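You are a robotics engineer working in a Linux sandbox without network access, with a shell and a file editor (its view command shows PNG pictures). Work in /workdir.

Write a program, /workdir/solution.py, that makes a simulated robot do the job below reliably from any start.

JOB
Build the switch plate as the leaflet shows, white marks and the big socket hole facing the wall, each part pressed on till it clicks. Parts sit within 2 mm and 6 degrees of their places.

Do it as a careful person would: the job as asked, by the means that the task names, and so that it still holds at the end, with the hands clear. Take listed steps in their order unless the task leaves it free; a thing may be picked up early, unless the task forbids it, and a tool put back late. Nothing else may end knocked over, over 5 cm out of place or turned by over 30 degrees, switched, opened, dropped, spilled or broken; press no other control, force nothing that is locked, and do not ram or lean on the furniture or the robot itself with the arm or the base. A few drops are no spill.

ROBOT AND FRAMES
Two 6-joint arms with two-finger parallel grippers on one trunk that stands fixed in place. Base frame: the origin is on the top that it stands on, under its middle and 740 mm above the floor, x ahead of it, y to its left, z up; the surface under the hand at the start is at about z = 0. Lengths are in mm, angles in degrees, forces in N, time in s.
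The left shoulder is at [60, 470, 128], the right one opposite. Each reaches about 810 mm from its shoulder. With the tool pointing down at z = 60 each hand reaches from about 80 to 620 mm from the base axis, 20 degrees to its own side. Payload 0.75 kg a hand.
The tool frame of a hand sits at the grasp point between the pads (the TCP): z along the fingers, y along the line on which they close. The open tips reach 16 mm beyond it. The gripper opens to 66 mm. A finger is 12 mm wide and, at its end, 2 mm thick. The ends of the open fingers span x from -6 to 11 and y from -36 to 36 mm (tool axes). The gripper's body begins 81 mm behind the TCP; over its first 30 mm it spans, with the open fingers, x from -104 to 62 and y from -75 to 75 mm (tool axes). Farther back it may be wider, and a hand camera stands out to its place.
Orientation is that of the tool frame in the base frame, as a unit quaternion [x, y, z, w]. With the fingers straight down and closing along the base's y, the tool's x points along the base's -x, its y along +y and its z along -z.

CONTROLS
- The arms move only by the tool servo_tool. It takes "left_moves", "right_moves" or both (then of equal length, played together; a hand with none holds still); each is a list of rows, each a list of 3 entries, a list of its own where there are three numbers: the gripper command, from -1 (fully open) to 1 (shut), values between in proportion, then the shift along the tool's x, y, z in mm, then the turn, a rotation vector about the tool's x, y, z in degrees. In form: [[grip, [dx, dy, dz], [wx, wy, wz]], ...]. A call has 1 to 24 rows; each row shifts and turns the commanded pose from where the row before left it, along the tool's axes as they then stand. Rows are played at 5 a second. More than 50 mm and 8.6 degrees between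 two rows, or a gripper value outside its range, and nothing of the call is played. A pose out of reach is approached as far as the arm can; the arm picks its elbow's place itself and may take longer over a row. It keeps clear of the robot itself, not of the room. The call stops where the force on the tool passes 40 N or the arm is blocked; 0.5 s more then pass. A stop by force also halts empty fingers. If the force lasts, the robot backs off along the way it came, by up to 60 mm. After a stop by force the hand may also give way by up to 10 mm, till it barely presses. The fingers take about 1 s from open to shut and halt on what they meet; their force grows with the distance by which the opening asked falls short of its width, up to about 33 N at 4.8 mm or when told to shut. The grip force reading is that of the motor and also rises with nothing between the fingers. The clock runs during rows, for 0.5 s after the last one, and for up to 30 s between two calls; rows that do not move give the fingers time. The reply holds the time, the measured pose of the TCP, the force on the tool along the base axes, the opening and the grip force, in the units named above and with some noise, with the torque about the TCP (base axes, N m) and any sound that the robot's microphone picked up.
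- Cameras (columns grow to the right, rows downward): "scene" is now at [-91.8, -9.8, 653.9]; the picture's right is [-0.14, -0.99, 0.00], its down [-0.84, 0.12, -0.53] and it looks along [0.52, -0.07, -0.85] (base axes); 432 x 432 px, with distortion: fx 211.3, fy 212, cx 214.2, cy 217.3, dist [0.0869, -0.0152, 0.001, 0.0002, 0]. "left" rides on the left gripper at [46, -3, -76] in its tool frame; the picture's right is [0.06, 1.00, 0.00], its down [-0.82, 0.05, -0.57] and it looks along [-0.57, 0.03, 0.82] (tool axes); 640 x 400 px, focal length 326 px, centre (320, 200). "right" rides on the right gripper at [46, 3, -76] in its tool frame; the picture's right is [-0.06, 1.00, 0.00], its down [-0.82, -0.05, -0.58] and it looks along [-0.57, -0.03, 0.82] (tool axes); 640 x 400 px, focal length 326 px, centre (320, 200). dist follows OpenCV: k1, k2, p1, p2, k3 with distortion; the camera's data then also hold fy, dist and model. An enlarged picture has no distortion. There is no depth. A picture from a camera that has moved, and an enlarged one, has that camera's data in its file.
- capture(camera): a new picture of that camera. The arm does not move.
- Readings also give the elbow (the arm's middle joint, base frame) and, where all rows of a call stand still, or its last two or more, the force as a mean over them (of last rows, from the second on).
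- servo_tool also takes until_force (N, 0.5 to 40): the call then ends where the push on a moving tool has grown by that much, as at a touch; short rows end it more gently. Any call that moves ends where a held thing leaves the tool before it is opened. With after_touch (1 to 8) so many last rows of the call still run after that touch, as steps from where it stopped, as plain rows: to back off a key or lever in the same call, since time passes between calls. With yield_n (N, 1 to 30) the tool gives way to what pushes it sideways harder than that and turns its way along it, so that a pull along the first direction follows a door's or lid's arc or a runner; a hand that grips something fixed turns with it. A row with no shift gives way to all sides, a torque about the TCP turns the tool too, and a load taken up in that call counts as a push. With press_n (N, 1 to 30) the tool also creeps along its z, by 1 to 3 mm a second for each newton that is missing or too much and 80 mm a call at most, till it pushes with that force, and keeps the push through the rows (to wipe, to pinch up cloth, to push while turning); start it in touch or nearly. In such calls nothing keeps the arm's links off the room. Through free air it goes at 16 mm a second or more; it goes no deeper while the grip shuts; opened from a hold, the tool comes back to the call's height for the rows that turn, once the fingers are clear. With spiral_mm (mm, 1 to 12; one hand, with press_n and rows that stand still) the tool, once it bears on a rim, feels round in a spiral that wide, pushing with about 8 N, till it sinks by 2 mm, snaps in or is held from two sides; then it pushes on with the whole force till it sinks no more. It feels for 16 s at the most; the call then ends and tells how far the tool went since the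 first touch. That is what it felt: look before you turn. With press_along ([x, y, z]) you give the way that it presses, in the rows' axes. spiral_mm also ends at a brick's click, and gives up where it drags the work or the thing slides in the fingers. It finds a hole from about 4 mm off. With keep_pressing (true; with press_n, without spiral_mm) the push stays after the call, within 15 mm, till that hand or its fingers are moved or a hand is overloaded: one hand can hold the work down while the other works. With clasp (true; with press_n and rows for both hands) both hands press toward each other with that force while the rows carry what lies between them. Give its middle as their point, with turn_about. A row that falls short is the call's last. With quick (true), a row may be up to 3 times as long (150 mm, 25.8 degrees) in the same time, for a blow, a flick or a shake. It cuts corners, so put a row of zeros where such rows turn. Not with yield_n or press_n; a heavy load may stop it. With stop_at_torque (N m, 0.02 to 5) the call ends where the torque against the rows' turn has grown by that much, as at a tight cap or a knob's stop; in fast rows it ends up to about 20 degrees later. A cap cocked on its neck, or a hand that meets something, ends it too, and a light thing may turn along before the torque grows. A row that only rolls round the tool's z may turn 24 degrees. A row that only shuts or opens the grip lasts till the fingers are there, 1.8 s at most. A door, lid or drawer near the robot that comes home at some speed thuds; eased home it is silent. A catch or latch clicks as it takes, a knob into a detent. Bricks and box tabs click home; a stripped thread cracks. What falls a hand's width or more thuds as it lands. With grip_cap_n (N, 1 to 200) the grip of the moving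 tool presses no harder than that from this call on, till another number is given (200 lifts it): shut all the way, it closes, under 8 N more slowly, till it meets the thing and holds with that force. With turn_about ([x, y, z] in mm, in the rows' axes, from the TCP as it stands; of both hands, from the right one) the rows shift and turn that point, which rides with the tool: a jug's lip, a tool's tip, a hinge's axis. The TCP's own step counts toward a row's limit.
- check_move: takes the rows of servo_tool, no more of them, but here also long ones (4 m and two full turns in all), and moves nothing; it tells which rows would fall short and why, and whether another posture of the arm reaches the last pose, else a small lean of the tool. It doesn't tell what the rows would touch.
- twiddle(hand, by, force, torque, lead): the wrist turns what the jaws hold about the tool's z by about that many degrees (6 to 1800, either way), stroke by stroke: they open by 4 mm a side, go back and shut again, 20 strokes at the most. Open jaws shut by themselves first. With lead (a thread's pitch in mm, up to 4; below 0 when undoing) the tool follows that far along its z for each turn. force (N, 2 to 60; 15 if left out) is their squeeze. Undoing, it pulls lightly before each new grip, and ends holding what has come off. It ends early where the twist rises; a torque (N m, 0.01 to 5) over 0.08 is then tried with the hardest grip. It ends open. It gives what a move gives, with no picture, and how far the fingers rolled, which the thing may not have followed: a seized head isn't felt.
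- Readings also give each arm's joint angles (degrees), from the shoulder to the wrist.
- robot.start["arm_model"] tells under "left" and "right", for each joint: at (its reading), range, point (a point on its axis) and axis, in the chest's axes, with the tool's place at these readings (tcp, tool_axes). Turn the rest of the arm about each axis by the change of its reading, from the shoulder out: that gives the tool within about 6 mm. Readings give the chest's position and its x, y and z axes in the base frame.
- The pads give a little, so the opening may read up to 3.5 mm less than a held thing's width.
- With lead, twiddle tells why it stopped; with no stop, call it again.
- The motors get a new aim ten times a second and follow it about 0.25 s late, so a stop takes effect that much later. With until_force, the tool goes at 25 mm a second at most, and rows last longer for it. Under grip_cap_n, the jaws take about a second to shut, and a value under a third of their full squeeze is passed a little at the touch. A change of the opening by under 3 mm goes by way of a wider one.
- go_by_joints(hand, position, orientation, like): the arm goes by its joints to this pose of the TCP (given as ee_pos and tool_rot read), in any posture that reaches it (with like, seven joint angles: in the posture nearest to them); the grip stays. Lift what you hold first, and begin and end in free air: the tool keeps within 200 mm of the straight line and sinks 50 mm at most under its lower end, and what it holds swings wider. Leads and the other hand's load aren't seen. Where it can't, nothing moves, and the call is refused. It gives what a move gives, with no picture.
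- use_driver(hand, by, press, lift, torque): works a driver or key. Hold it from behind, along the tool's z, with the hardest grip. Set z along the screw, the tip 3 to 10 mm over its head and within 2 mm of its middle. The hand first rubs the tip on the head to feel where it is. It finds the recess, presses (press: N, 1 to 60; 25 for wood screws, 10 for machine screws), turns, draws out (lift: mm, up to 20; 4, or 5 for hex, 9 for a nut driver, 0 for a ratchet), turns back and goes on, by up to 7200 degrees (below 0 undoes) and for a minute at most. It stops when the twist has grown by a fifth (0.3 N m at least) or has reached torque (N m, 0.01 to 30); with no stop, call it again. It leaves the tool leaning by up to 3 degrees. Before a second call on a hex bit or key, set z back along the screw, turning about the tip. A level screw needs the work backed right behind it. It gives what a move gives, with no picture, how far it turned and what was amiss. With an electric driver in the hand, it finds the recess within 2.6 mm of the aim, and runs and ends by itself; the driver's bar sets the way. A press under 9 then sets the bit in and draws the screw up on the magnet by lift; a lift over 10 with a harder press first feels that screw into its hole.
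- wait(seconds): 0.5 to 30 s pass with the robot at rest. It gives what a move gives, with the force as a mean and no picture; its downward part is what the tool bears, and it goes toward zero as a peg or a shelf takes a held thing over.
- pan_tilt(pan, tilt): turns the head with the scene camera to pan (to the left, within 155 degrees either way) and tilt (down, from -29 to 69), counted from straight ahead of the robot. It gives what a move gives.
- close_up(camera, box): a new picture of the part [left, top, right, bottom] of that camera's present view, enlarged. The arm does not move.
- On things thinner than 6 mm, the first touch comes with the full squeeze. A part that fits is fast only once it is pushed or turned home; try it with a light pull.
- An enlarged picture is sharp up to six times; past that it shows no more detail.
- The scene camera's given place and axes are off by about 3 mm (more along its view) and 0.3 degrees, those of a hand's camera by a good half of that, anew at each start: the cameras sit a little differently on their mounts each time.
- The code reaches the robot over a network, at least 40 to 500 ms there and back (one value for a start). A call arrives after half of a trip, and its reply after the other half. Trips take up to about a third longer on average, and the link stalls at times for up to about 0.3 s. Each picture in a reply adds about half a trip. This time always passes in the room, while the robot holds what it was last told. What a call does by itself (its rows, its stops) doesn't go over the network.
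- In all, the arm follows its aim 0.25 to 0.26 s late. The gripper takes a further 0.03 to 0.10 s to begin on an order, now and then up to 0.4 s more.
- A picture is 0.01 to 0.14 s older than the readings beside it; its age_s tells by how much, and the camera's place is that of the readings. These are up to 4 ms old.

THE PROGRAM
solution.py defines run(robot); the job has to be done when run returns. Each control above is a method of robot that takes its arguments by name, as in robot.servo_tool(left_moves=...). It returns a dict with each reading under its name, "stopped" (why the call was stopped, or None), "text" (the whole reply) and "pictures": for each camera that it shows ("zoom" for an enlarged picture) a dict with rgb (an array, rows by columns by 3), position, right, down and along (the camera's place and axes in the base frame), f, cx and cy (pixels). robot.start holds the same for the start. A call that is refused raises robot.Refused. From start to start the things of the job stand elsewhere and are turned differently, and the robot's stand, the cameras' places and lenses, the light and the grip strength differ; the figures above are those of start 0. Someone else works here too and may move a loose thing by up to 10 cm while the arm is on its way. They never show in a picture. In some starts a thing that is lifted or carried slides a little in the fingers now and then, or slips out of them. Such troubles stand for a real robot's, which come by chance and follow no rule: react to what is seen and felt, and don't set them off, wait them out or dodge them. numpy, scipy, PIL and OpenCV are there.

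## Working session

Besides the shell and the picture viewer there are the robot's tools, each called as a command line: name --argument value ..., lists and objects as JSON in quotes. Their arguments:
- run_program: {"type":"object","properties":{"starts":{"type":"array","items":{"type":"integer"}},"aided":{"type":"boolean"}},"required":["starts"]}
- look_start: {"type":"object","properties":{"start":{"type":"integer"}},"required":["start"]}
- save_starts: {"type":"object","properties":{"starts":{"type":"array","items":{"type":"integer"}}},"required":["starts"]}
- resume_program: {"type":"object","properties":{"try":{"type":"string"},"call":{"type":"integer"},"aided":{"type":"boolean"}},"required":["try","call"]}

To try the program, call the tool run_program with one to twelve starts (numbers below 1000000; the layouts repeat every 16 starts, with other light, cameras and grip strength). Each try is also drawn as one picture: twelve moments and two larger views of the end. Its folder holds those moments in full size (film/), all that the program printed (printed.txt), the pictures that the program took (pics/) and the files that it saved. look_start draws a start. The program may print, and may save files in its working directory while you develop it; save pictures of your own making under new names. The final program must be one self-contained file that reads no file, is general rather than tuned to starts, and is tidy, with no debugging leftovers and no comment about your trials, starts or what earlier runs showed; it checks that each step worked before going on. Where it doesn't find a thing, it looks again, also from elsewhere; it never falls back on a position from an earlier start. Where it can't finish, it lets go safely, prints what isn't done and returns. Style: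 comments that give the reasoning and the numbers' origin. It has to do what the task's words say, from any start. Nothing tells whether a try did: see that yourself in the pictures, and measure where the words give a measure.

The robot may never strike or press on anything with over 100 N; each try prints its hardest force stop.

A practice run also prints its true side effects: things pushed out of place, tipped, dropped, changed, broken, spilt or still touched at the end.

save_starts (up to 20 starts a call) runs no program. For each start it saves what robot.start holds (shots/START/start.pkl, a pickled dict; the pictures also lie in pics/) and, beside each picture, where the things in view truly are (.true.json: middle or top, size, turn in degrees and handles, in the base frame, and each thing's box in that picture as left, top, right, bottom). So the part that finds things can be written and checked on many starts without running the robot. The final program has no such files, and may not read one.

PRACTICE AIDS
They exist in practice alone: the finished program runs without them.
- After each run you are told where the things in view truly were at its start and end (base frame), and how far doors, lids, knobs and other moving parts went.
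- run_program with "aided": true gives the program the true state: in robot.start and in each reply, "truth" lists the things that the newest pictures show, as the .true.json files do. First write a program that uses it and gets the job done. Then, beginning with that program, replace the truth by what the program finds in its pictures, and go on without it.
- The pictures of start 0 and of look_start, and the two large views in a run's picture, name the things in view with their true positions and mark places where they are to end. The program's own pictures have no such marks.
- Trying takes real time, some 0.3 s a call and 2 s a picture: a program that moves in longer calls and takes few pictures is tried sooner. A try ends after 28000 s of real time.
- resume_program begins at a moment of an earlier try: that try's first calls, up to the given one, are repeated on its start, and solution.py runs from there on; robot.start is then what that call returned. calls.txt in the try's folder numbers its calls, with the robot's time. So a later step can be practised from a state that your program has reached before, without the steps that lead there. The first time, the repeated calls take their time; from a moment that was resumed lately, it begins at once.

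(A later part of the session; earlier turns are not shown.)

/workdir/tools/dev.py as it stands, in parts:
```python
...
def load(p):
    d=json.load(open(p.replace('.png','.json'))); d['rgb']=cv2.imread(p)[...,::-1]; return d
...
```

run_program --starts '[208,209,210,211,212,213,214,215,216,217,218,219]'

```text
start 208: the program ran to its end; ended at 1030 s after 829 calls; force stops 0; side effects: none; picture: runs/029_start208/film.png
truly, at the start (base frame, mm): socket module middle [497.0, 118.0, 18.0], turned 152.0 degrees; blue switch module middle [174.0, 5.0, 19.0], turned -71.0 degrees; fan regulator module middle [261.0, -369.0, 23.0], turned -115.0 degrees; black switch module middle [345.0, 262.0, 19.0], turned 69.0 degrees; fan knob middle [387.0, 46.0, 8.0], turned -125.0 degrees; cover plate middle [511.0, -82.0, 15.0], turned -92.0 degrees; cover rest middle [488.0, -162.0, 8.0], turned -90.0 degrees; switch plate leaflet middle [682.0, -147.0, 133.0], turned -91.0 degrees; parts bin middle [670.0, 350.0, 63.0], turned -90.0 degrees
truly, at the end (base frame, mm): socket module middle [340.0, -83.0, 40.0], turned -90.0 degrees; red switch module middle [340.0, -116.0, 40.0], turned -90.0 degrees; blue switch module middle [340.0, -139.0, 40.0], turned -90.0 degrees; fan regulator module middle [340.0, -173.0, 45.0], turned -90.0 degrees; black switch module middle [340.0, -229.0, 41.0], turned -90.0 degrees; black switch module middle [340.0, -206.0, 40.0], turned -90.0 degrees; fan knob middle [340.0, -173.0, 66.0], turned -91.0 degrees; cover plate middle [340.0, -150.0, 51.0], turned -90.0 degrees; cover rest middle [488.0, -162.0, 8.0], turned -90.0 degrees; parts bin middle [670.0, 350.0, 63.0], turned -90.0 degrees
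The switch plate is built, and every part has clicked.

start 209: the program ran to its end; ended at 1115 s after 841 calls; force stops 0; side effects: none; picture: runs/029_start209/film.png
truly, at the start (base frame, mm): socket module middle [503.0, 162.0, 18.0], turned -174.0 degrees; red switch module middle [448.0, -356.0, 19.0], turned 42.0 degrees; blue switch module middle [170.0, 203.0, 19.0], turned -3.0 degrees; fan regulator module middle [247.0, -474.0, 23.0], turned 167.0 degrees; black switch module middle [352.0, 140.0, 19.0], turned -42.0 degrees; black switch module middle [223.0, -348.0, 19.0], turned 52.0 degrees; fan knob middle [355.0, 46.0, 8.0], turned 94.0 degrees; cover plate middle [479.0, -13.0, 19.0], turned 77.0 degrees; cover rest middle [498.0, -143.0, 8.0], turned -88.0 degrees; switch plate leaflet middle [671.0, -160.0, 133.0], turned -92.0 degrees; parts bin middle [670.0, 350.0, 63.0], turned -90.0 degrees
truly, at the end (base frame, mm): socket module middle [340.0, -82.0, 40.0], turned -90.0 degrees; red switch module middle [340.0, -116.0, 40.0], turned -90.0 degrees; blue switch module middle [340.0, -139.0, 40.0], turned -90.0 degrees; fan regulator module middle [340.0, -172.0, 45.0], turned -90.0 degrees; black switch module middle [340.0, -229.0, 40.0], turned -90.0 degrees; black switch module middle [340.0, -206.0, 40.0], turned -90.0 degrees; fan knob middle [340.0, -172.0, 66.0], turned -88.0 degrees; cover plate middle [340.0, -150.0, 51.0], turned 90.0 degrees
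The switch plate is built, and every part has clicked.

start 210: the program ran to its end; ended at 1078 s after 844 calls; force stops 0; side effects: none; picture: runs/029_start210/film.png
truly, at the start (base frame, mm): socket module middle [577.0, 148.0, 18.0], turned 81.0 degrees; red switch module middle [495.0, -282.0, 19.0], turned 138.0 degrees; blue switch module middle [206.0, 91.0, 19.0], turned 9.0 degrees; fan regulator module middle [453.0, -420.0, 23.0], turned 2.0 degrees; black switch module middle [197.0, -125.0, 19.0], turned 9.0 degrees; black switch module middle [355.0, -429.0, 19.0], turned -156.0 degrees; fan knob middle [327.0, 125.0, 8.0], turned -70.0 degrees; cover plate middle [480.0, -50.0, 20.0], turned 97.0 degrees; cover rest middle [524.0, -73.0, 8.0], turned -88.0 degrees; switch plate leaflet middle [721.0, -148.0, 133.0], turned -87.0 degrees
truly, at the end (base frame, mm): socket module middle [390.0, -83.0, 40.0], turned -90.0 degrees; red switch module middle [390.0, -116.0, 40.0], turned -90.0 degrees; blue switch module middle [390.0, -139.0, 40.0], turned -90.0 degrees; fan regulator module middle [390.0, -173.0, 45.0], turned -90.0 degrees; black switch module middle [390.0, -206.0, 40.0], turned -90.0 degrees; black switch module middle [390.0, -229.0, 40.0], turned -90.0 degrees; fan knob middle [390.0, -173.0, 66.0], turned -90.0 degrees; cover plate middle [390.0, -150.0, 51.0], turned 90.0 degrees
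The switch plate is built, and every part has clicked.

start 211: the program ran to its end; ended at 1186 s after 776 calls; force stops 0; side effects: none; picture: runs/029_start211/film.png
truly, at the start (base frame, mm): socket module middle [400.0, 104.0, 18.0], turned -37.0 degrees; red switch module middle [78.0, -237.0, 19.0], turned 108.0 degrees; blue switch module middle [139.0, 36.0, 19.0], turned -47.0 degrees; fan regulator module middle [343.0, -409.0, 23.0], turned -38.0 degrees; black switch module middle [99.0, -174.0, 19.0], turned 90.0 degrees; black switch module middle [224.0, -506.0, 19.0], turned -6.0 degrees; fan knob middle [169.0, 101.0, 8.0], turned 149.0 degrees; cover plate middle [443.0, -96.0, 21.0], turned -96.0 degrees; cover rest middle [443.0, -96.0, 8.0], turned -96.0 degrees; switch plate leaflet middle [622.0, -143.0, 133.0], turned -89.0 degrees; parts bin middle [620.0, 350.0, 63.0], turned -90.0 degrees
truly, at the end (base frame, mm): socket module middle [290.0, -82.0, 40.0], turned -90.0 degrees; red switch module middle [290.0, -116.0, 41.0], turned -90.0 degrees; blue switch module middle [290.0, -139.0, 40.0], turned -90.0 degrees; fan regulator module middle [290.0, -172.0, 45.0], turned -90.0 degrees; black switch module middle [290.0, -206.0, 40.0], turned -90.0 degrees; black switch module middle [290.0, -229.0, 40.0], turned -90.0 degrees; fan knob middle [290.0, -172.0, 66.0], turned -89.0 degrees; cover plate middle [290.0, -150.0, 51.0], turned 90.0 degrees; parts bin middle [620.0, 350.0, 63.0], turned -90.0 degrees; insulating tape middle [620.0, -600.0, 10.0], turned -90.0 degrees
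The switch plate is built, and every part has clicked.

start 212: the program ran to its end; ended at 1303 s after 858 calls; force stops 0; side effects: none; picture: runs/029_start212/film.png
truly, at the start (base frame, mm): socket module middle [485.0, 82.0, 18.0], turned -52.0 degrees; red switch module middle [574.0, -486.0, 19.0], turned -63.0 degrees; blue switch module middle [184.0, -69.0, 19.0], turned -126.0 degrees; fan regulator module middle [253.0, -172.0, 23.0], turned -101.0 degrees; black switch module middle [484.0, 207.0, 19.0], turned 116.0 degrees; black switch module middle [311.0, -386.0, 19.0], turned 15.0 degrees; fan knob middle [285.0, 95.0, 8.0], turned -35.0 degrees; cover plate middle [490.0, -99.0, 19.0], turned -91.0 degrees; cover rest middle [534.0, -154.0, 8.0], turned -90.0 degrees; switch plate leaflet middle [711.0, -169.0, 133.0], turned -85.0 degrees
truly, at the end (base frame, mm): socket module middle [390.0, -82.0, 40.0], turned -90.0 degrees; red switch module middle [390.0, -116.0, 41.0], turned -90.0 degrees; blue switch module middle [390.0, -139.0, 40.0], turned -90.0 degrees; fan regulator module middle [390.0, -172.0, 45.0], turned -90.0 degrees; black switch module middle [390.0, -229.0, 41.0], turned -90.0 degrees; black switch module middle [390.0, -206.0, 40.0], turned -90.0 degrees; fan knob middle [390.0, -172.0, 66.0], turned -90.0 degrees; cover plate middle [390.0, -150.0, 51.0], turned -90.0 degrees
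The switch plate is built, and every part has clicked.

start 213: the program ran to its end; ended at 1386 s after 828 calls; force stops 0; side effects: none; picture: runs/029_start213/film.png
truly, at the start (base frame, mm): socket module middle [640.0, 178.0, 18.0], turned 167.0 degrees; red switch module middle [361.0, -275.0, 19.0], turned 118.0 degrees; blue switch module middle [276.0, 107.0, 19.0], turned -81.0 degrees; fan regulator module middle [329.0, -364.0, 23.0], turned -9.0 degrees; black switch module middle [553.0, 65.0, 19.0], turned 119.0 degrees; black switch module middle [400.0, -427.0, 19.0], turned 120.0 degrees; fan knob middle [334.0, 246.0, 8.0], turned 166.0 degrees; cover plate middle [534.0, -112.0, 21.0], turned -93.0 degrees; insulating tape middle [720.0, -550.0, 10.0], turned -90.0 degrees
truly, at the end (base frame, mm): socket module middle [390.0, -32.0, 40.0], turned -90.0 degrees; red switch module middle [390.0, -66.0, 40.0], turned -90.0 degrees; blue switch module middle [390.0, -89.0, 40.0], turned -90.0 degrees; fan regulator module middle [390.0, -122.0, 45.0], turned -90.0 degrees; black switch module middle [390.0, -156.0, 40.0], turned -90.0 degrees; black switch module middle [390.0, -179.0, 41.0], turned -90.0 degrees; fan knob middle [390.0, -122.0, 66.0], turned -91.0 degrees; cover plate middle [390.0, -100.0, 51.0], turned -90.0 degrees
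The switch plate is built, and every part has clicked.

start 214: the program ran to its end; ended at 1103 s after 809 calls; force stops 0; side effects: none; picture: runs/029_start214/film.png
truly, at the start (base frame, mm): socket module middle [440.0, 111.0, 18.0], turned -50.0 degrees; red switch module middle [398.0, -367.0, 19.0], turned 102.0 degrees; blue switch module middle [206.0, -198.0, 19.0], turned -76.0 degrees; fan regulator module middle [233.0, -348.0, 23.0], turned -38.0 degrees; black switch module middle [193.0, -88.0, 19.0], turned -15.0 degrees; black switch module middle [401.0, -451.0, 19.0], turned 124.0 degrees; fan knob middle [326.0, 200.0, 8.0], turned 149.0 degrees; cover plate middle [481.0, -100.0, 17.0], turned 81.0 degrees; cover rest middle [483.0, -147.0, 8.0], turned -93.0 degrees; switch plate leaflet middle [663.0, -95.0, 133.0], turned -89.0 degrees
truly, at the end (base frame, mm): socket module middle [340.0, -82.0, 40.0], turned -90.0 degrees; red switch module middle [340.0, -116.0, 40.0], turned -90.0 degrees; blue switch module middle [340.0, -139.0, 40.0], turned -90.0 degrees; fan regulator module middle [340.0, -172.0, 45.0], turned -90.0 degrees; black switch module middle [340.0, -206.0, 40.0], turned -90.0 degrees; black switch module middle [340.0, -229.0, 40.0], turned -90.0 degrees; fan knob middle [340.0, -172.0, 66.0], turned -91.0 degrees; cover plate middle [340.0, -150.0, 51.0], turned 90.0 degrees; cover rest middle [483.0, -147.0, 8.0], turned -93.0 degrees
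Setback: the knob isn't where it was
The switch plate is built, and every part has clicked.

start 215: the program ran to its end; ended at 1089 s after 835 calls; force stops 0; side effects: none; picture: runs/029_start215/film.png
truly, at the start (base frame, mm): socket module middle [118.0, 85.0, 18.0], turned -3.0 degrees; red switch module middle [196.0, -157.0, 19.0], turned 133.0 degrees; blue switch module middle [516.0, 78.0, 19.0], turned 47.0 degrees; fan regulator module middle [504.0, -349.0, 23.0], turned 69.0 degrees; black switch module middle [250.0, 230.0, 19.0], turned 109.0 degrees; black switch module middle [294.0, -267.0, 19.0], turned 96.0 degrees; fan knob middle [192.0, 9.0, 8.0], turned -45.0 degrees; cover plate middle [504.0, -109.0, 21.0], turned -99.0 degrees; cover rest middle [524.0, -99.0, 8.0], turned -90.0 degrees; switch plate leaflet middle [713.0, -72.0, 133.0], turned -95.0 degrees; parts bin middle [720.0, 400.0, 63.0], turned -90.0 degrees
truly, at the end (base frame, mm): socket module middle [390.0, -32.0, 40.0], turned -90.0 degrees; red switch module middle [390.0, -66.0, 40.0], turned -90.0 degrees; blue switch module middle [390.0, -89.0, 41.0], turned -90.0 degrees; fan regulator module middle [390.0, -122.0, 45.0], turned -90.0 degrees; black switch module middle [390.0, -179.0, 40.0], turned -90.0 degrees; black switch module middle [390.0, -156.0, 40.0], turned -90.0 degrees; fan knob middle [390.0, -122.0, 66.0], turned -91.0 degrees; cover plate middle [390.0, -100.0, 51.0], turned -90.0 degrees
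The switch plate is built, and every part has clicked.

start 216: the program ran to its end; ended at 1178 s after 810 calls; force stops 0; side effects: none; picture: runs/029_start216/film.png
truly, at the start (base frame, mm): socket module middle [474.0, 62.0, 18.0], turned 53.0 degrees; red switch module middle [286.0, -542.0, 19.0], turned 139.0 degrees; blue switch module middle [455.0, 203.0, 19.0], turned 92.0 degrees; fan regulator module middle [553.0, -370.0, 23.0], turned 68.0 degrees; black switch module middle [267.0, -67.0, 19.0], turned -104.0 degrees; black switch module middle [413.0, -464.0, 19.0], turned -65.0 degrees; fan knob middle [402.0, 64.0, 8.0], turned -146.0 degrees; cover plate middle [310.0, -283.0, 12.0], turned 126.0 degrees; cover rest middle [535.0, -150.0, 8.0], turned -90.0 degrees; switch plate leaflet middle [732.0, -202.0, 133.0], turned -90.0 degrees
truly, at the end (base frame, mm): socket module middle [390.0, -83.0, 40.0], turned -90.0 degrees; red switch module middle [390.0, -116.0, 40.0], turned -90.0 degrees; blue switch module middle [390.0, -139.0, 40.0], turned -90.0 degrees; fan regulator module middle [390.0, -172.0, 45.0], turned -90.0 degrees; black switch module middle [390.0, -206.0, 40.0], turned -90.0 degrees; black switch module middle [390.0, -229.0, 41.0], turned -90.0 degrees; fan knob middle [390.0, -173.0, 66.0], turned -92.0 degrees; cover plate middle [390.0, -150.0, 51.0], turned 90.0 degrees
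The switch plate is built, and every part has clicked.

start 217: the program ran to its end; ended at 1123 s after 786 calls; force stops 0; side effects: none; picture: runs/029_start217/film.png
truly, at the start (base frame, mm): socket module middle [53.0, -112.0, 18.0], turned -93.0 degrees; red switch module middle [91.0, -267.0, 19.0], turned 103.0 degrees; blue switch module middle [222.0, 107.0, 19.0], turned 45.0 degrees; fan regulator module middle [120.0, -186.0, 23.0], turned 35.0 degrees; black switch module middle [113.0, 27.0, 19.0], turned 119.0 degrees; black switch module middle [295.0, -301.0, 19.0], turned 38.0 degrees; fan knob middle [391.0, 182.0, 8.0], turned 26.0 degrees; cover plate middle [374.0, -21.0, 19.0], turned -79.0 degrees; cover rest middle [376.0, -91.0, 8.0], turned -91.0 degrees; switch plate leaflet middle [582.0, -84.0, 133.0], turned -91.0 degrees; parts bin middle [570.0, 400.0, 63.0], turned -90.0 degrees
truly, at the end (base frame, mm): socket module middle [240.0, -32.0, 40.0], turned -90.0 degrees; red switch module middle [240.0, -66.0, 40.0], turned -90.0 degrees; blue switch module middle [240.0, -89.0, 40.0], turned -90.0 degrees; fan regulator module middle [240.0, -122.0, 45.0], turned -90.0 degrees; black switch module middle [240.0, -179.0, 40.0], turned -90.0 degrees; black switch module middle [240.0, -156.0, 41.0], turned -90.0 degrees; fan knob middle [240.0, -122.0, 66.0], turned -90.0 degrees; cover plate middle [240.0, -100.0, 51.0], turned 90.0 degrees; parts bin middle [570.0, 400.0, 63.0], turned -90.0 degrees; insulating tape middle [570.0, -550.0, 10.0], turned -90.0 degrees
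The switch plate is built, and every part has clicked.

start 218: the program ran to its end; ended at 1134 s after 865 calls; force stops 0; side effects: none; picture: runs/029_start218/film.png
truly, at the start (base frame, mm): socket module middle [480.0, 308.0, 18.0], turned -50.0 degrees; red switch module middle [432.0, -330.0, 19.0], turned -169.0 degrees; blue switch module middle [307.0, 183.0, 19.0], turned 154.0 degrees; fan regulator module middle [368.0, -416.0, 23.0], turned 96.0 degrees; black switch module middle [425.0, 151.0, 19.0], turned 166.0 degrees; black switch module middle [210.0, -482.0, 19.0], turned -18.0 degrees; fan knob middle [215.0, 208.0, 8.0], turned -79.0 degrees; cover plate middle [476.0, -28.0, 21.0], turned -82.0 degrees; cover rest middle [476.0, -28.0, 8.0], turned -82.0 degrees; switch plate leaflet middle [662.0, -76.0, 133.0], turned -88.0 degrees; parts bin middle [670.0, 400.0, 63.0], turned -90.0 degrees
truly, at the end (base frame, mm): socket module middle [340.0, -32.0, 40.0], turned -90.0 degrees; red switch module middle [340.0, -66.0, 40.0], turned -90.0 degrees; blue switch module middle [340.0, -89.0, 41.0], turned -90.0 degrees; fan regulator module middle [340.0, -122.0, 45.0], turned -90.0 degrees; black switch module middle [340.0, -156.0, 40.0], turned -90.0 degrees; black switch module middle [340.0, -179.0, 41.0], turned -90.0 degrees; fan knob middle [340.0, -122.0, 66.0], turned -90.0 degrees; cover plate middle [340.0, -100.0, 51.0], turned -90.0 degrees; parts bin middle [670.0, 400.0, 63.0], turned -90.0 degrees
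Setback: the regulator isn't where it was
The switch plate is built, and every part has clicked.

start 219: the program ran to its end; ended at 1145 s after 777 calls; force stops 0; side effects: none; picture: runs/029_start219/film.png
truly, at the start (base frame, mm): socket module middle [417.0, 120.0, 18.0], turned 7.0 degrees; red switch module middle [264.0, -69.0, 19.0], turned 95.0 degrees; blue switch module middle [179.0, 51.0, 19.0], turned -66.0 degrees; fan regulator module middle [341.0, -500.0, 23.0], turned -172.0 degrees; black switch module middle [227.0, -129.0, 19.0], turned -159.0 degrees; black switch module middle [221.0, -317.0, 19.0], turned 158.0 degrees; fan knob middle [296.0, 45.0, 8.0], turned -98.0 degrees; cover plate middle [407.0, -330.0, 12.0], turned -14.0 degrees; cover rest middle [522.0, -147.0, 8.0], turned -90.0 degrees; switch plate leaflet middle [702.0, -93.0, 133.0], turned -88.0 degrees
truly, at the end (base frame, mm): socket module middle [390.0, -82.0, 40.0], turned -90.0 degrees; red switch module middle [390.0, -116.0, 40.0], turned -90.0 degrees; blue switch module middle [390.0, -139.0, 40.0], turned -90.0 degrees; fan regulator module middle [390.0, -172.0, 45.0], turned -90.0 degrees; black switch module middle [390.0, -206.0, 41.0], turned -90.0 degrees; black switch module middle [390.0, -229.0, 41.0], turned -90.0 degrees; fan knob middle [390.0, -173.0, 66.0], turned -91.0 degrees; cover plate middle [390.0, -150.0, 51.0], turned 90.0 degrees
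The switch plate is built, and every part has clicked.
```

```bash
cd /workdir && cp solution.py final_v1.py; ls runs/029_start219/ runs/029_start219/film; ls runs/029_start219/pics | tail -5; ls out | head -50
```

```text
runs/029_start219/:
calls.txt
film
film.png
pics
printed.txt
solution.py

runs/029_start219/film:
00_0s.png
01_46s.png
02_98s.png
03_138s.png
04_209s.png
05_314s.png
06_473s.png
07_592s.png
08_722s.png
09_822s.png
10_991s.png
11_1145s.png
803_zoom.png
809_right.json
809_right.png
810_zoom.json
810_zoom.png
a.png
arm1.pkl
b.png
frameT.pkl
right0.png
right1.png
scene0.png
scene1.png
scene2.png
scene3.png
```

run_program --starts '[220,221,222,223,50001,61237,70008,81114,92012,123453,345678,777775]'

```text
start 220: the program ran to its end; ended at 1206 s after 892 calls; force stops 0; side effects: none; picture: runs/030_start220/film.png
truly, at the start (base frame, mm): socket module middle [307.0, 136.0, 18.0], turned -19.0 degrees; red switch module middle [156.0, -201.0, 19.0], turned 45.0 degrees; blue switch module middle [408.0, 125.0, 19.0], turned -72.0 degrees; fan regulator module middle [111.0, -120.0, 23.0], turned -76.0 degrees; black switch module middle [49.0, 249.0, 19.0], turned -163.0 degrees; black switch module middle [462.0, -268.0, 19.0], turned -15.0 degrees; fan knob middle [114.0, 307.0, 8.0], turned 97.0 degrees; cover plate middle [350.0, -98.0, 15.0], turned 88.0 degrees; insulating tape middle [570.0, -500.0, 10.0], turned -90.0 degrees; parts bin middle [570.0, 450.0, 63.0], turned -90.0 degrees
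truly, at the end (base frame, mm): socket module middle [240.0, 17.0, 40.0], turned -90.0 degrees; red switch module middle [240.0, -16.0, 40.0], turned -90.0 degrees; blue switch module middle [240.0, -39.0, 40.0], turned -90.0 degrees; fan regulator module middle [240.0, -72.0, 45.0], turned -90.0 degrees; black switch module middle [240.0, -129.0, 41.0], turned -90.0 degrees; black switch module middle [240.0, -106.0, 40.0], turned -90.0 degrees; fan knob middle [240.0, -72.0, 66.0], turned -91.0 degrees; cover plate middle [240.0, -50.0, 51.0], turned -90.0 degrees; parts bin middle [570.0, 450.0, 63.0], turned -90.0 degrees; insulating tape middle [570.0, -500.0, 10.0], turned -90.0 degrees
The switch plate is built, and every part has clicked.

start 221: the program ran to its end; ended at 1221 s after 892 calls; force stops 0; side effects: none; picture: runs/030_start221/film.png
truly, at the start (base frame, mm): socket module middle [272.0, -102.0, 18.0], turned -34.0 degrees; red switch module middle [279.0, -224.0, 19.0], turned 48.0 degrees; blue switch module middle [242.0, 94.0, 19.0], turned -113.0 degrees; fan regulator module middle [471.0, -391.0, 23.0], turned 54.0 degrees; black switch module middle [343.0, 139.0, 19.0], turned 146.0 degrees; black switch module middle [345.0, -315.0, 19.0], turned 108.0 degrees; fan knob middle [482.0, 203.0, 8.0], turned -153.0 degrees; cover plate middle [512.0, 33.0, 15.0], turned 81.0 degrees; cover rest middle [532.0, -139.0, 8.0], turned -84.0 degrees; switch plate leaflet middle [731.0, -93.0, 133.0], turned -91.0 degrees
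truly, at the end (base frame, mm): socket module middle [390.0, -32.0, 40.0], turned -90.0 degrees; red switch module middle [390.0, -66.0, 40.0], turned -90.0 degrees; blue switch module middle [390.0, -89.0, 40.0], turned -90.0 degrees; fan regulator module middle [390.0, -122.0, 45.0], turned -90.0 degrees; black switch module middle [390.0, -179.0, 40.0], turned -90.0 degrees; black switch module middle [390.0, -156.0, 40.0], turned -90.0 degrees; fan knob middle [390.0, -122.0, 66.0], turned -91.0 degrees; cover plate middle [390.0, -100.0, 51.0], turned -90.0 degrees
The switch plate is built, and every part has clicked.

start 222: the program ran to its end; ended at 1289 s after 845 calls; force stops 0; side effects: none; picture: runs/030_start222/film.png
truly, at the start (base frame, mm): socket module middle [352.0, 113.0, 18.0], turned -155.0 degrees; red switch module middle [449.0, -450.0, 19.0], turned -154.0 degrees; blue switch module middle [466.0, 145.0, 19.0], turned -158.0 degrees; fan regulator module middle [470.0, -382.0, 23.0], turned -170.0 degrees; black switch module middle [579.0, 63.0, 19.0], turned 44.0 degrees; black switch module middle [433.0, -314.0, 19.0], turned -101.0 degrees; fan knob middle [286.0, 40.0, 8.0], turned 11.0 degrees; cover plate middle [206.0, -51.0, 5.0], turned -63.0 degrees; cover rest middle [535.0, -100.0, 8.0], turned -90.0 degrees; switch plate leaflet middle [713.0, -211.0, 133.0], turned -95.0 degrees; parts bin middle [720.0, 400.0, 63.0], turned -90.0 degrees
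truly, at the end (base frame, mm): socket module middle [390.0, -32.0, 40.0], turned -90.0 degrees; red switch module middle [390.0, -66.0, 41.0], turned -91.0 degrees; blue switch module middle [390.0, -89.0, 40.0], turned -90.0 degrees; fan regulator module middle [390.0, -122.0, 45.0], turned -90.0 degrees; black switch module middle [390.0, -179.0, 40.0], turned -90.0 degrees; black switch module middle [390.0, -156.0, 40.0], turned -90.0 degrees; fan knob middle [390.0, -122.0, 66.0], turned -90.0 degrees; cover plate middle [390.0, -100.0, 51.0], turned 90.0 degrees
The switch plate is built, and every part has clicked.

start 223: the program ran to its end; ended at 1139 s after 865 calls; force stops 0; side effects: none; picture: runs/030_start223/film.png
truly, at the start (base frame, mm): socket module middle [369.0, 146.0, 18.0], turned 83.0 degrees; red switch module middle [245.0, -77.0, 19.0], turned 47.0 degrees; blue switch module middle [160.0, -116.0, 19.0], turned -89.0 degrees; fan regulator module middle [429.0, -401.0, 23.0], turned 50.0 degrees; black switch module middle [489.0, 135.0, 19.0], turned 24.0 degrees; black switch module middle [201.0, -212.0, 19.0], turned 44.0 degrees; fan knob middle [250.0, 160.0, 8.0], turned -131.0 degrees; cover plate middle [466.0, -167.0, 17.0], turned 90.0 degrees; cover rest middle [468.0, -132.0, 8.0], turned -91.0 degrees; switch plate leaflet middle [658.0, -125.0, 133.0], turned -94.0 degrees; parts bin middle [670.0, 350.0, 63.0], turned -90.0 degrees
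truly, at the end (base frame, mm): socket module middle [340.0, -82.0, 40.0], turned -90.0 degrees; red switch module middle [340.0, -116.0, 40.0], turned -90.0 degrees; blue switch module middle [340.0, -139.0, 40.0], turned -90.0 degrees; fan regulator module middle [340.0, -172.0, 45.0], turned -90.0 degrees; black switch module middle [340.0, -229.0, 40.0], turned -90.0 degrees; black switch module middle [340.0, -206.0, 40.0], turned -90.0 degrees; fan knob middle [340.0, -172.0, 66.0], turned -91.0 degrees; cover plate middle [340.0, -150.0, 51.0], turned -90.0 degrees; parts bin middle [670.0, 350.0, 63.0], turned -90.0 degrees
The switch plate is built, and every part has clicked.

start 50001: the program ran to its end; ended at 1275 s after 838 calls; force stops 0; side effects: none; picture: runs/030_start50001/film.png
truly, at the start (base frame, mm): socket module middle [503.0, 162.0, 18.0], turned -174.0 degrees; red switch module middle [448.0, -356.0, 19.0], turned 42.0 degrees; blue switch module middle [170.0, 203.0, 19.0], turned -3.0 degrees; fan regulator module middle [247.0, -474.0, 23.0], turned 167.0 degrees; black switch module middle [352.0, 140.0, 19.0], turned -42.0 degrees; black switch module middle [223.0, -348.0, 19.0], turned 52.0 degrees; fan knob middle [355.0, 46.0, 8.0], turned 94.0 degrees; cover plate middle [479.0, -13.0, 19.0], turned 77.0 degrees; cover rest middle [498.0, -143.0, 8.0], turned -88.0 degrees; switch plate leaflet middle [671.0, -160.0, 133.0], turned -92.0 degrees; parts bin middle [670.0, 350.0, 63.0], turned -90.0 degrees
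truly, at the end (base frame, mm): socket module middle [340.0, -82.0, 40.0], turned -90.0 degrees; red switch module middle [340.0, -116.0, 40.0], turned -90.0 degrees; blue switch module middle [340.0, -139.0, 40.0], turned -90.0 degrees; fan regulator module middle [340.0, -172.0, 45.0], turned -90.0 degrees; black switch module middle [340.0, -229.0, 40.0], turned -90.0 degrees; black switch module middle [340.0, -206.0, 40.0], turned -90.0 degrees; fan knob middle [340.0, -172.0, 66.0], turned -88.0 degrees; cover plate middle [340.0, -150.0, 51.0], turned 90.0 degrees
The switch plate is built, and every part has clicked.

start 61237: the program ran to its end; ended at 1175 s after 828 calls; force stops 0; side effects: none; picture: runs/030_start61237/film.png
truly, at the start (base frame, mm): socket module middle [640.0, 178.0, 18.0], turned 167.0 degrees; red switch module middle [361.0, -275.0, 19.0], turned 118.0 degrees; blue switch module middle [277.0, 107.0, 19.0], turned -81.0 degrees; fan regulator module middle [329.0, -364.0, 23.0], turned -9.0 degrees; black switch module middle [553.0, 65.0, 19.0], turned 119.0 degrees; black switch module middle [399.0, -428.0, 19.0], turned 120.0 degrees; fan knob middle [335.0, 246.0, 8.0], turned 166.0 degrees; cover plate middle [533.0, -112.0, 21.0], turned -94.0 degrees; insulating tape middle [720.0, -550.0, 10.0], turned -90.0 degrees
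truly, at the end (base frame, mm): socket module middle [390.0, -32.0, 40.0], turned -90.0 degrees; red switch module middle [390.0, -66.0, 40.0], turned -90.0 degrees; blue switch module middle [390.0, -89.0, 40.0], turned -90.0 degrees; fan regulator module middle [390.0, -123.0, 45.0], turned -90.0 degrees; black switch module middle [390.0, -156.0, 40.0], turned -90.0 degrees; black switch module middle [390.0, -179.0, 40.0], turned -90.0 degrees; fan knob middle [390.0, -123.0, 66.0], turned -91.0 degrees; cover plate middle [390.0, -100.0, 51.0], turned -90.0 degrees
The switch plate is built, and every part has clicked.

start 70008: the program ran to its end; ended at 1048 s after 797 calls; force stops 0; side effects: none; picture: runs/030_start70008/film.png
truly, at the start (base frame, mm): socket module middle [474.0, 62.0, 18.0], turned 53.0 degrees; red switch module middle [286.0, -542.0, 19.0], turned 139.0 degrees; blue switch module middle [455.0, 203.0, 19.0], turned 92.0 degrees; fan regulator module middle [553.0, -369.0, 23.0], turned 68.0 degrees; black switch module middle [267.0, -67.0, 19.0], turned -104.0 degrees; black switch module middle [413.0, -464.0, 19.0], turned -65.0 degrees; fan knob middle [402.0, 64.0, 8.0], turned -146.0 degrees; cover plate middle [311.0, -283.0, 12.0], turned 126.0 degrees; cover rest middle [535.0, -150.0, 8.0], turned -90.0 degrees; switch plate leaflet middle [732.0, -202.0, 133.0], turned -90.0 degrees
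truly, at the end (base frame, mm): socket module middle [390.0, -82.0, 40.0], turned -90.0 degrees; red switch module middle [390.0, -116.0, 40.0], turned -90.0 degrees; blue switch module middle [390.0, -139.0, 40.0], turned -90.0 degrees; fan regulator module middle [390.0, -172.0, 45.0], turned -90.0 degrees; black switch module middle [390.0, -206.0, 40.0], turned -90.0 degrees; black switch module middle [390.0, -229.0, 40.0], turned -90.0 degrees; fan knob middle [390.0, -172.0, 66.0], turned -91.0 degrees; cover plate middle [390.0, -150.0, 51.0], turned 90.0 degrees
The switch plate is built, and every part has clicked.

start 81114: the program ran to its end; ended at 1346 s after 876 calls; force stops 0; side effects: none; picture: runs/030_start81114/film.png
truly, at the start (base frame, mm): socket module middle [480.0, 308.0, 18.0], turned -50.0 degrees; red switch module middle [432.0, -330.0, 19.0], turned -169.0 degrees; blue switch module middle [307.0, 183.0, 19.0], turned 154.0 degrees; fan regulator module middle [368.0, -416.0, 23.0], turned 96.0 degrees; black switch module middle [425.0, 151.0, 19.0], turned 166.0 degrees; black switch module middle [210.0, -482.0, 19.0], turned -18.0 degrees; fan knob middle [215.0, 208.0, 8.0], turned -79.0 degrees; cover plate middle [476.0, -28.0, 21.0], turned -82.0 degrees; cover rest middle [476.0, -28.0, 8.0], turned -82.0 degrees; switch plate leaflet middle [662.0, -76.0, 133.0], turned -88.0 degrees
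truly, at the end (base frame, mm): socket module middle [340.0, -32.0, 40.0], turned -91.0 degrees; red switch module middle [340.0, -66.0, 40.0], turned -90.0 degrees; blue switch module middle [340.0, -89.0, 40.0], turned -90.0 degrees; fan regulator module middle [340.0, -122.0, 45.0], turned -90.0 degrees; black switch module middle [340.0, -156.0, 40.0], turned -90.0 degrees; black switch module middle [340.0, -179.0, 40.0], turned -90.0 degrees; fan knob middle [340.0, -122.0, 66.0], turned -91.0 degrees; cover plate middle [340.0, -100.0, 51.0], turned -90.0 degrees; parts bin middle [670.0, 400.0, 63.0], turned -90.0 degrees
The switch plate is built, and every part has clicked.

start 92012: the program ran to its end; ended at 1394 s after 906 calls; force stops 0; side effects: none; picture: runs/030_start92012/film.png
truly, at the start (base frame, mm): socket module middle [307.0, 136.0, 18.0], turned -19.0 degrees; red switch module middle [156.0, -201.0, 19.0], turned 45.0 degrees; blue switch module middle [408.0, 125.0, 19.0], turned -72.0 degrees; fan regulator module middle [111.0, -120.0, 23.0], turned -76.0 degrees; black switch module middle [49.0, 249.0, 19.0], turned -163.0 degrees; black switch module middle [462.0, -268.0, 19.0], turned -15.0 degrees; fan knob middle [114.0, 307.0, 8.0], turned 97.0 degrees; cover plate middle [350.0, -98.0, 15.0], turned 88.0 degrees; insulating tape middle [570.0, -500.0, 10.0], turned -90.0 degrees
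truly, at the end (base frame, mm): socket module middle [240.0, 17.0, 40.0], turned -90.0 degrees; red switch module middle [240.0, -16.0, 40.0], turned -90.0 degrees; blue switch module middle [240.0, -39.0, 40.0], turned -90.0 degrees; fan regulator module middle [240.0, -73.0, 45.0], turned -90.0 degrees; black switch module middle [240.0, -129.0, 40.0], turned -90.0 degrees; black switch module middle [240.0, -106.0, 40.0], turned -90.0 degrees; fan knob middle [240.0, -73.0, 66.0], turned -91.0 degrees; cover plate middle [240.0, -50.0, 51.0], turned -90.0 degrees; parts bin middle [570.0, 450.0, 63.0], turned -90.0 degrees; insulating tape middle [570.0, -500.0, 10.0], turned -90.0 degrees
Setback: the socket isn't where it was
The switch plate is built, and every part has clicked.

start 123453: the program ran to its end; ended at 1257 s after 866 calls; force stops 0; side effects: none; picture: runs/030_start123453/film.png
truly, at the start (base frame, mm): socket module middle [272.0, -102.0, 18.0], turned -35.0 degrees; red switch module middle [279.0, -224.0, 19.0], turned 48.0 degrees; blue switch module middle [242.0, 94.0, 19.0], turned -113.0 degrees; fan regulator module middle [471.0, -391.0, 23.0], turned 54.0 degrees; black switch module middle [343.0, 139.0, 19.0], turned 146.0 degrees; black switch module middle [345.0, -315.0, 19.0], turned 107.0 degrees; fan knob middle [482.0, 203.0, 8.0], turned -153.0 degrees; cover plate middle [512.0, 33.0, 15.0], turned 81.0 degrees; cover rest middle [532.0, -139.0, 8.0], turned -84.0 degrees; switch plate leaflet middle [731.0, -94.0, 133.0], turned -91.0 degrees
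truly, at the end (base frame, mm): socket module middle [390.0, -33.0, 40.0], turned -91.0 degrees; red switch module middle [390.0, -66.0, 40.0], turned -90.0 degrees; blue switch module middle [390.0, -89.0, 40.0], turned -90.0 degrees; fan regulator module middle [390.0, -123.0, 45.0], turned -90.0 degrees; black switch module middle [390.0, -179.0, 41.0], turned -90.0 degrees; black switch module middle [390.0, -156.0, 40.0], turned -90.0 degrees; fan knob middle [390.0, -123.0, 66.0], turned -90.0 degrees; cover plate middle [390.0, -100.0, 51.0], turned -90.0 degrees
Setback: the knob isn't where it was
The switch plate is built, and every part has clicked.

start 345678: the program ran to its end; ended at 1159 s after 843 calls; force stops 0; side effects: none; picture: runs/030_start345678/film.png
truly, at the start (base frame, mm): socket module middle [352.0, 113.0, 18.0], turned -155.0 degrees; red switch module middle [449.0, -450.0, 19.0], turned -154.0 degrees; blue switch module middle [466.0, 145.0, 19.0], turned -158.0 degrees; fan regulator module middle [470.0, -382.0, 23.0], turned -170.0 degrees; black switch module middle [579.0, 63.0, 19.0], turned 44.0 degrees; black switch module middle [433.0, -314.0, 19.0], turned -101.0 degrees; fan knob middle [286.0, 40.0, 8.0], turned 11.0 degrees; cover plate middle [206.0, -51.0, 5.0], turned -63.0 degrees; cover rest middle [535.0, -100.0, 8.0], turned -90.0 degrees; parts bin middle [720.0, 400.0, 63.0], turned -90.0 degrees
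truly, at the end (base frame, mm): socket module middle [390.0, -32.0, 40.0], turned -90.0 degrees; red switch module middle [390.0, -66.0, 40.0], turned -90.0 degrees; blue switch module middle [390.0, -89.0, 40.0], turned -90.0 degrees; fan regulator module middle [390.0, -122.0, 45.0], turned -90.0 degrees; black switch module middle [390.0, -179.0, 40.0], turned -90.0 degrees; black switch module middle [390.0, -156.0, 41.0], turned -90.0 degrees; fan knob middle [390.0, -122.0, 66.0], turned -91.0 degrees; cover plate middle [390.0, -100.0, 51.0], turned 90.0 degrees
The switch plate is built, and every part has clicked.

start 777775: the program ran to its end; ended at 1352 s after 889 calls; force stops 0; side effects: none; picture: runs/030_start777775/film.png
truly, at the start (base frame, mm): socket module middle [370.0, 146.0, 18.0], turned 83.0 degrees; red switch module middle [245.0, -77.0, 19.0], turned 47.0 degrees; blue switch module middle [160.0, -116.0, 19.0], turned -89.0 degrees; fan regulator module middle [429.0, -401.0, 23.0], turned 50.0 degrees; black switch module middle [489.0, 135.0, 19.0], turned 24.0 degrees; black switch module middle [201.0, -212.0, 19.0], turned 44.0 degrees; fan knob middle [250.0, 160.0, 8.0], turned -131.0 degrees; cover plate middle [466.0, -167.0, 17.0], turned 90.0 degrees; cover rest middle [468.0, -132.0, 8.0], turned -91.0 degrees; switch plate leaflet middle [658.0, -125.0, 133.0], turned -94.0 degrees; parts bin middle [670.0, 350.0, 63.0], turned -90.0 degrees
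truly, at the end (base frame, mm): socket module middle [340.0, -82.0, 40.0], turned -90.0 degrees; red switch module middle [340.0, -116.0, 40.0], turned -90.0 degrees; blue switch module middle [340.0, -139.0, 40.0], turned -90.0 degrees; fan regulator module middle [340.0, -173.0, 45.0], turned -90.0 degrees; black switch module middle [340.0, -229.0, 40.0], turned -90.0 degrees; black switch module middle [340.0, -206.0, 40.0], turned -90.0 degrees; fan knob middle [340.0, -173.0, 66.0], turned -91.0 degrees; cover plate middle [340.0, -150.0, 51.0], turned -90.0 degrees; cover rest middle [468.0, -132.0, 8.0], turned -91.0 degrees
The switch plate is built, and every part has clicked.
```

```bash
cd /workdir; head -5 runs/030_start92012/calls.txt | cut -c1-200; echo; cat runs/029_*/calls.txt runs/030_*/calls.txt | grep -oiE "snap|thud|pop|crack|click" | sort | uniq -c; cat runs/029_*/printed.txt runs/030_*/printed.txt | sort | uniq -c; cmp solution.py runs/030_start220/solution.py && echo same; ls runs/030_start92012/pics | wc -l; ls runs/030_start92012/pics | grep png | tr '\n' ' ' | cut -c1-900; echo; ls runs | head -20 | tr '\n' ' '; ls runs/001*/pics | grep png | head -20
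```

```text
1 1.2 s wait
2 2.5 s wait
3 4.9 s servo_tool
4 5.9 s go_by_joints
5 8.1 s servo_tool

      2 Setback: the knob isn't where it was
      1 Setback: the regulator isn't where it was
      1 Setback: the socket isn't where it was
     24 The switch plate is built, and every part has clicked.
same
330
000_left.png 000_right.png 000_scene.png 011_scene.png 012_zoom.png 013_scene.png 014_zoom.png 015_zoom.png 016_zoom.png 017_zoom.png 018_zoom.png 019_zoom.png 021_zoom.png 022_zoom.png 023_zoom.png 027_left.png 029_zoom.png 033_left.png 035_zoom.png 040_left.png 042_zoom.png 048_left.png 050_zoom.png 055_left.png 057_zoom.png 061_scene.png 065_right.png 067_zoom.png 072_right.png 074_zoom.png 078_right.png 080_zoom.png 084_right.png 086_zoom.png 090_right.png 092_zoom.png 097_scene.png 100_zoom.png 103_zoom.png 113_zoom.png 118_zoom.png 129_scene.png 130_zoom.png 135_zoom.png 146_scene.png 147_zoom.png 148_zoom.png 151_zoom.png 153_zoom.png 160_zoom.png 165_zoom.png 176_scene.png 177_zoom.png 178_zoom.png 182_zoom.png 184_zoom.png 193_zoom.png 197_zoom.png 198_right.png 214_zoom.png 215_right.png 227_zoom.png 233_right.png 234_zoom.png 257_scene.png 261_zoom.png 263_zoom.png 276_zoom.pn

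002_start1 003_start0 004_start0 005_start0 006_start0 007_start0 007_start16 008_start0 008_start5 009_start0 010_start0 010_start5 011_start0 011_start5 012_start32 012_start33 012_start34 012_start35 012_start36 012_start37 ls: cannot access 'runs/001*/pics': No such file or directory
```

```bash
cd /workdir && python3 - <<'EOF'
import glob, os, json
for r in ['029_start214','029_start218','030_start92012','030_start123453']:
    out=[]
    for p in sorted(glob.glob(f'runs/{r}/pics/*.json')):
        n,k=os.path.basename(p)[:-5].split('_')[:2]
        if int(n)<90: continue
        j=json.load(open(p)); pos=j.get('position')
        if k=='scene': out.append(f'| S{n}')
        elif k=='zoom' and pos[2]<500: out.append('h')
        elif k!='zoom': out.append('R')
    print(r,' '.join(out))
EOF
```

```text
029_start214 h | S094 h h h h | S132 h h h h R h R h R h | S221 h h h h R h R h R h | S320 h h h h R h R h R h | S408 h h h h R h R h R h | S492 h h h h R h R h R h | S580 h h h h R h R h R h | S662 h h h h | S694 h | S707 h h h h R h R h R h | S778 h h h h R h R h R h
029_start218 | S092 h h h h | S128 h h h h R h R h R h | S201 h h h h R h R h R h | S289 h h h h | S324 h h h h R h R h R h | S420 h | S429 h h h h R h R h R h | S511 h h h h | S547 h h h h R h R h R h | S642 h h h h R h R h R h | S731 h h h h | S760 h h h h R h R h R h | S836 h h h h R h R h R h
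030_start92012 R h | S097 h h h h | S129 h | S146 h h h h | S176 h h h h R h R h R h | S257 h h h h R h R h R h | S349 h h h h | S382 h h h h R h R h R h | S468 h h h h R h R h R h | S555 h h h h R h R h R h | S644 h h h h | S677 h h h h R h R h R h | S761 h h h h | S802 h h h h R h R h R h | S876 h h h h R h R h R h
030_start123453 | S093 h h h h R h R h R h | S186 h h h h R h R h R h | S290 h h h h R h R h R h | S388 h h h h R h R h R h | S476 h h h h R h R h R h | S575 h h h h | S606 h h h h R h R h R h | S704 h h | S717 h h h h | S744 h h h h R h R h R h | S813 h h h h | S850 h h h h R h R h R h
```

```bash
cd /workdir && python3 - <<'EOF'
import cv2, numpy as np, glob
rows=[]
for r,a,b in [('029_start214',694,707),('029_start218',420,429),('030_start92012',129,146),('030_start123453',704,717)]:
    A,B=[cv2.imread(f'runs/{r}/pics/{n}_scene.png') for n in (a,b)]
    col=[]
    for im,t in ((A,'before'),(B,'after')):
        c=cv2.resize(im[150:330,100:320],(396,324),interpolation=cv2.INTER_CUBIC)
        cv2.putText(c,f'{r[9:]} {t}',(4,16),0,0.55,(0,255,255),1); col.append(c)
    rows.append(np.vstack(col))
cv2.imwrite('out/setbacks.png',np.hstack(rows))
r='runs/030_start777775'
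last=sorted(glob.glob(r+'/pics/*_right.png'))[-1]
hand=cv2.imread(last)
cv2.imwrite('out/finished.png',cv2.resize(hand,None,fx=1.6,fy=1.6,interpolation=cv2.INTER_CUBIC))
print(last, sorted(glob.glob('runs/012_start32/pics/*.png'))[:12])
EOF
```

```text
runs/030_start777775/pics/920_right.png ['runs/012_start32/pics/000_left.png', 'runs/012_start32/pics/000_right.png', 'runs/012_start32/pics/000_scene.png', 'runs/012_start32/pics/005_scene.png', 'runs/012_start32/pics/006_zoom.png', 'runs/012_start32/pics/007_zoom.png', 'runs/012_start32/pics/008_zoom.png', 'runs/012_start32/pics/009_zoom.png', 'runs/012_start32/pics/010_zoom.png', 'runs/012_start32/pics/011_zoom.png', 'runs/012_start32/pics/012_zoom.png', 'runs/012_start32/pics/013_zoom.png']
```

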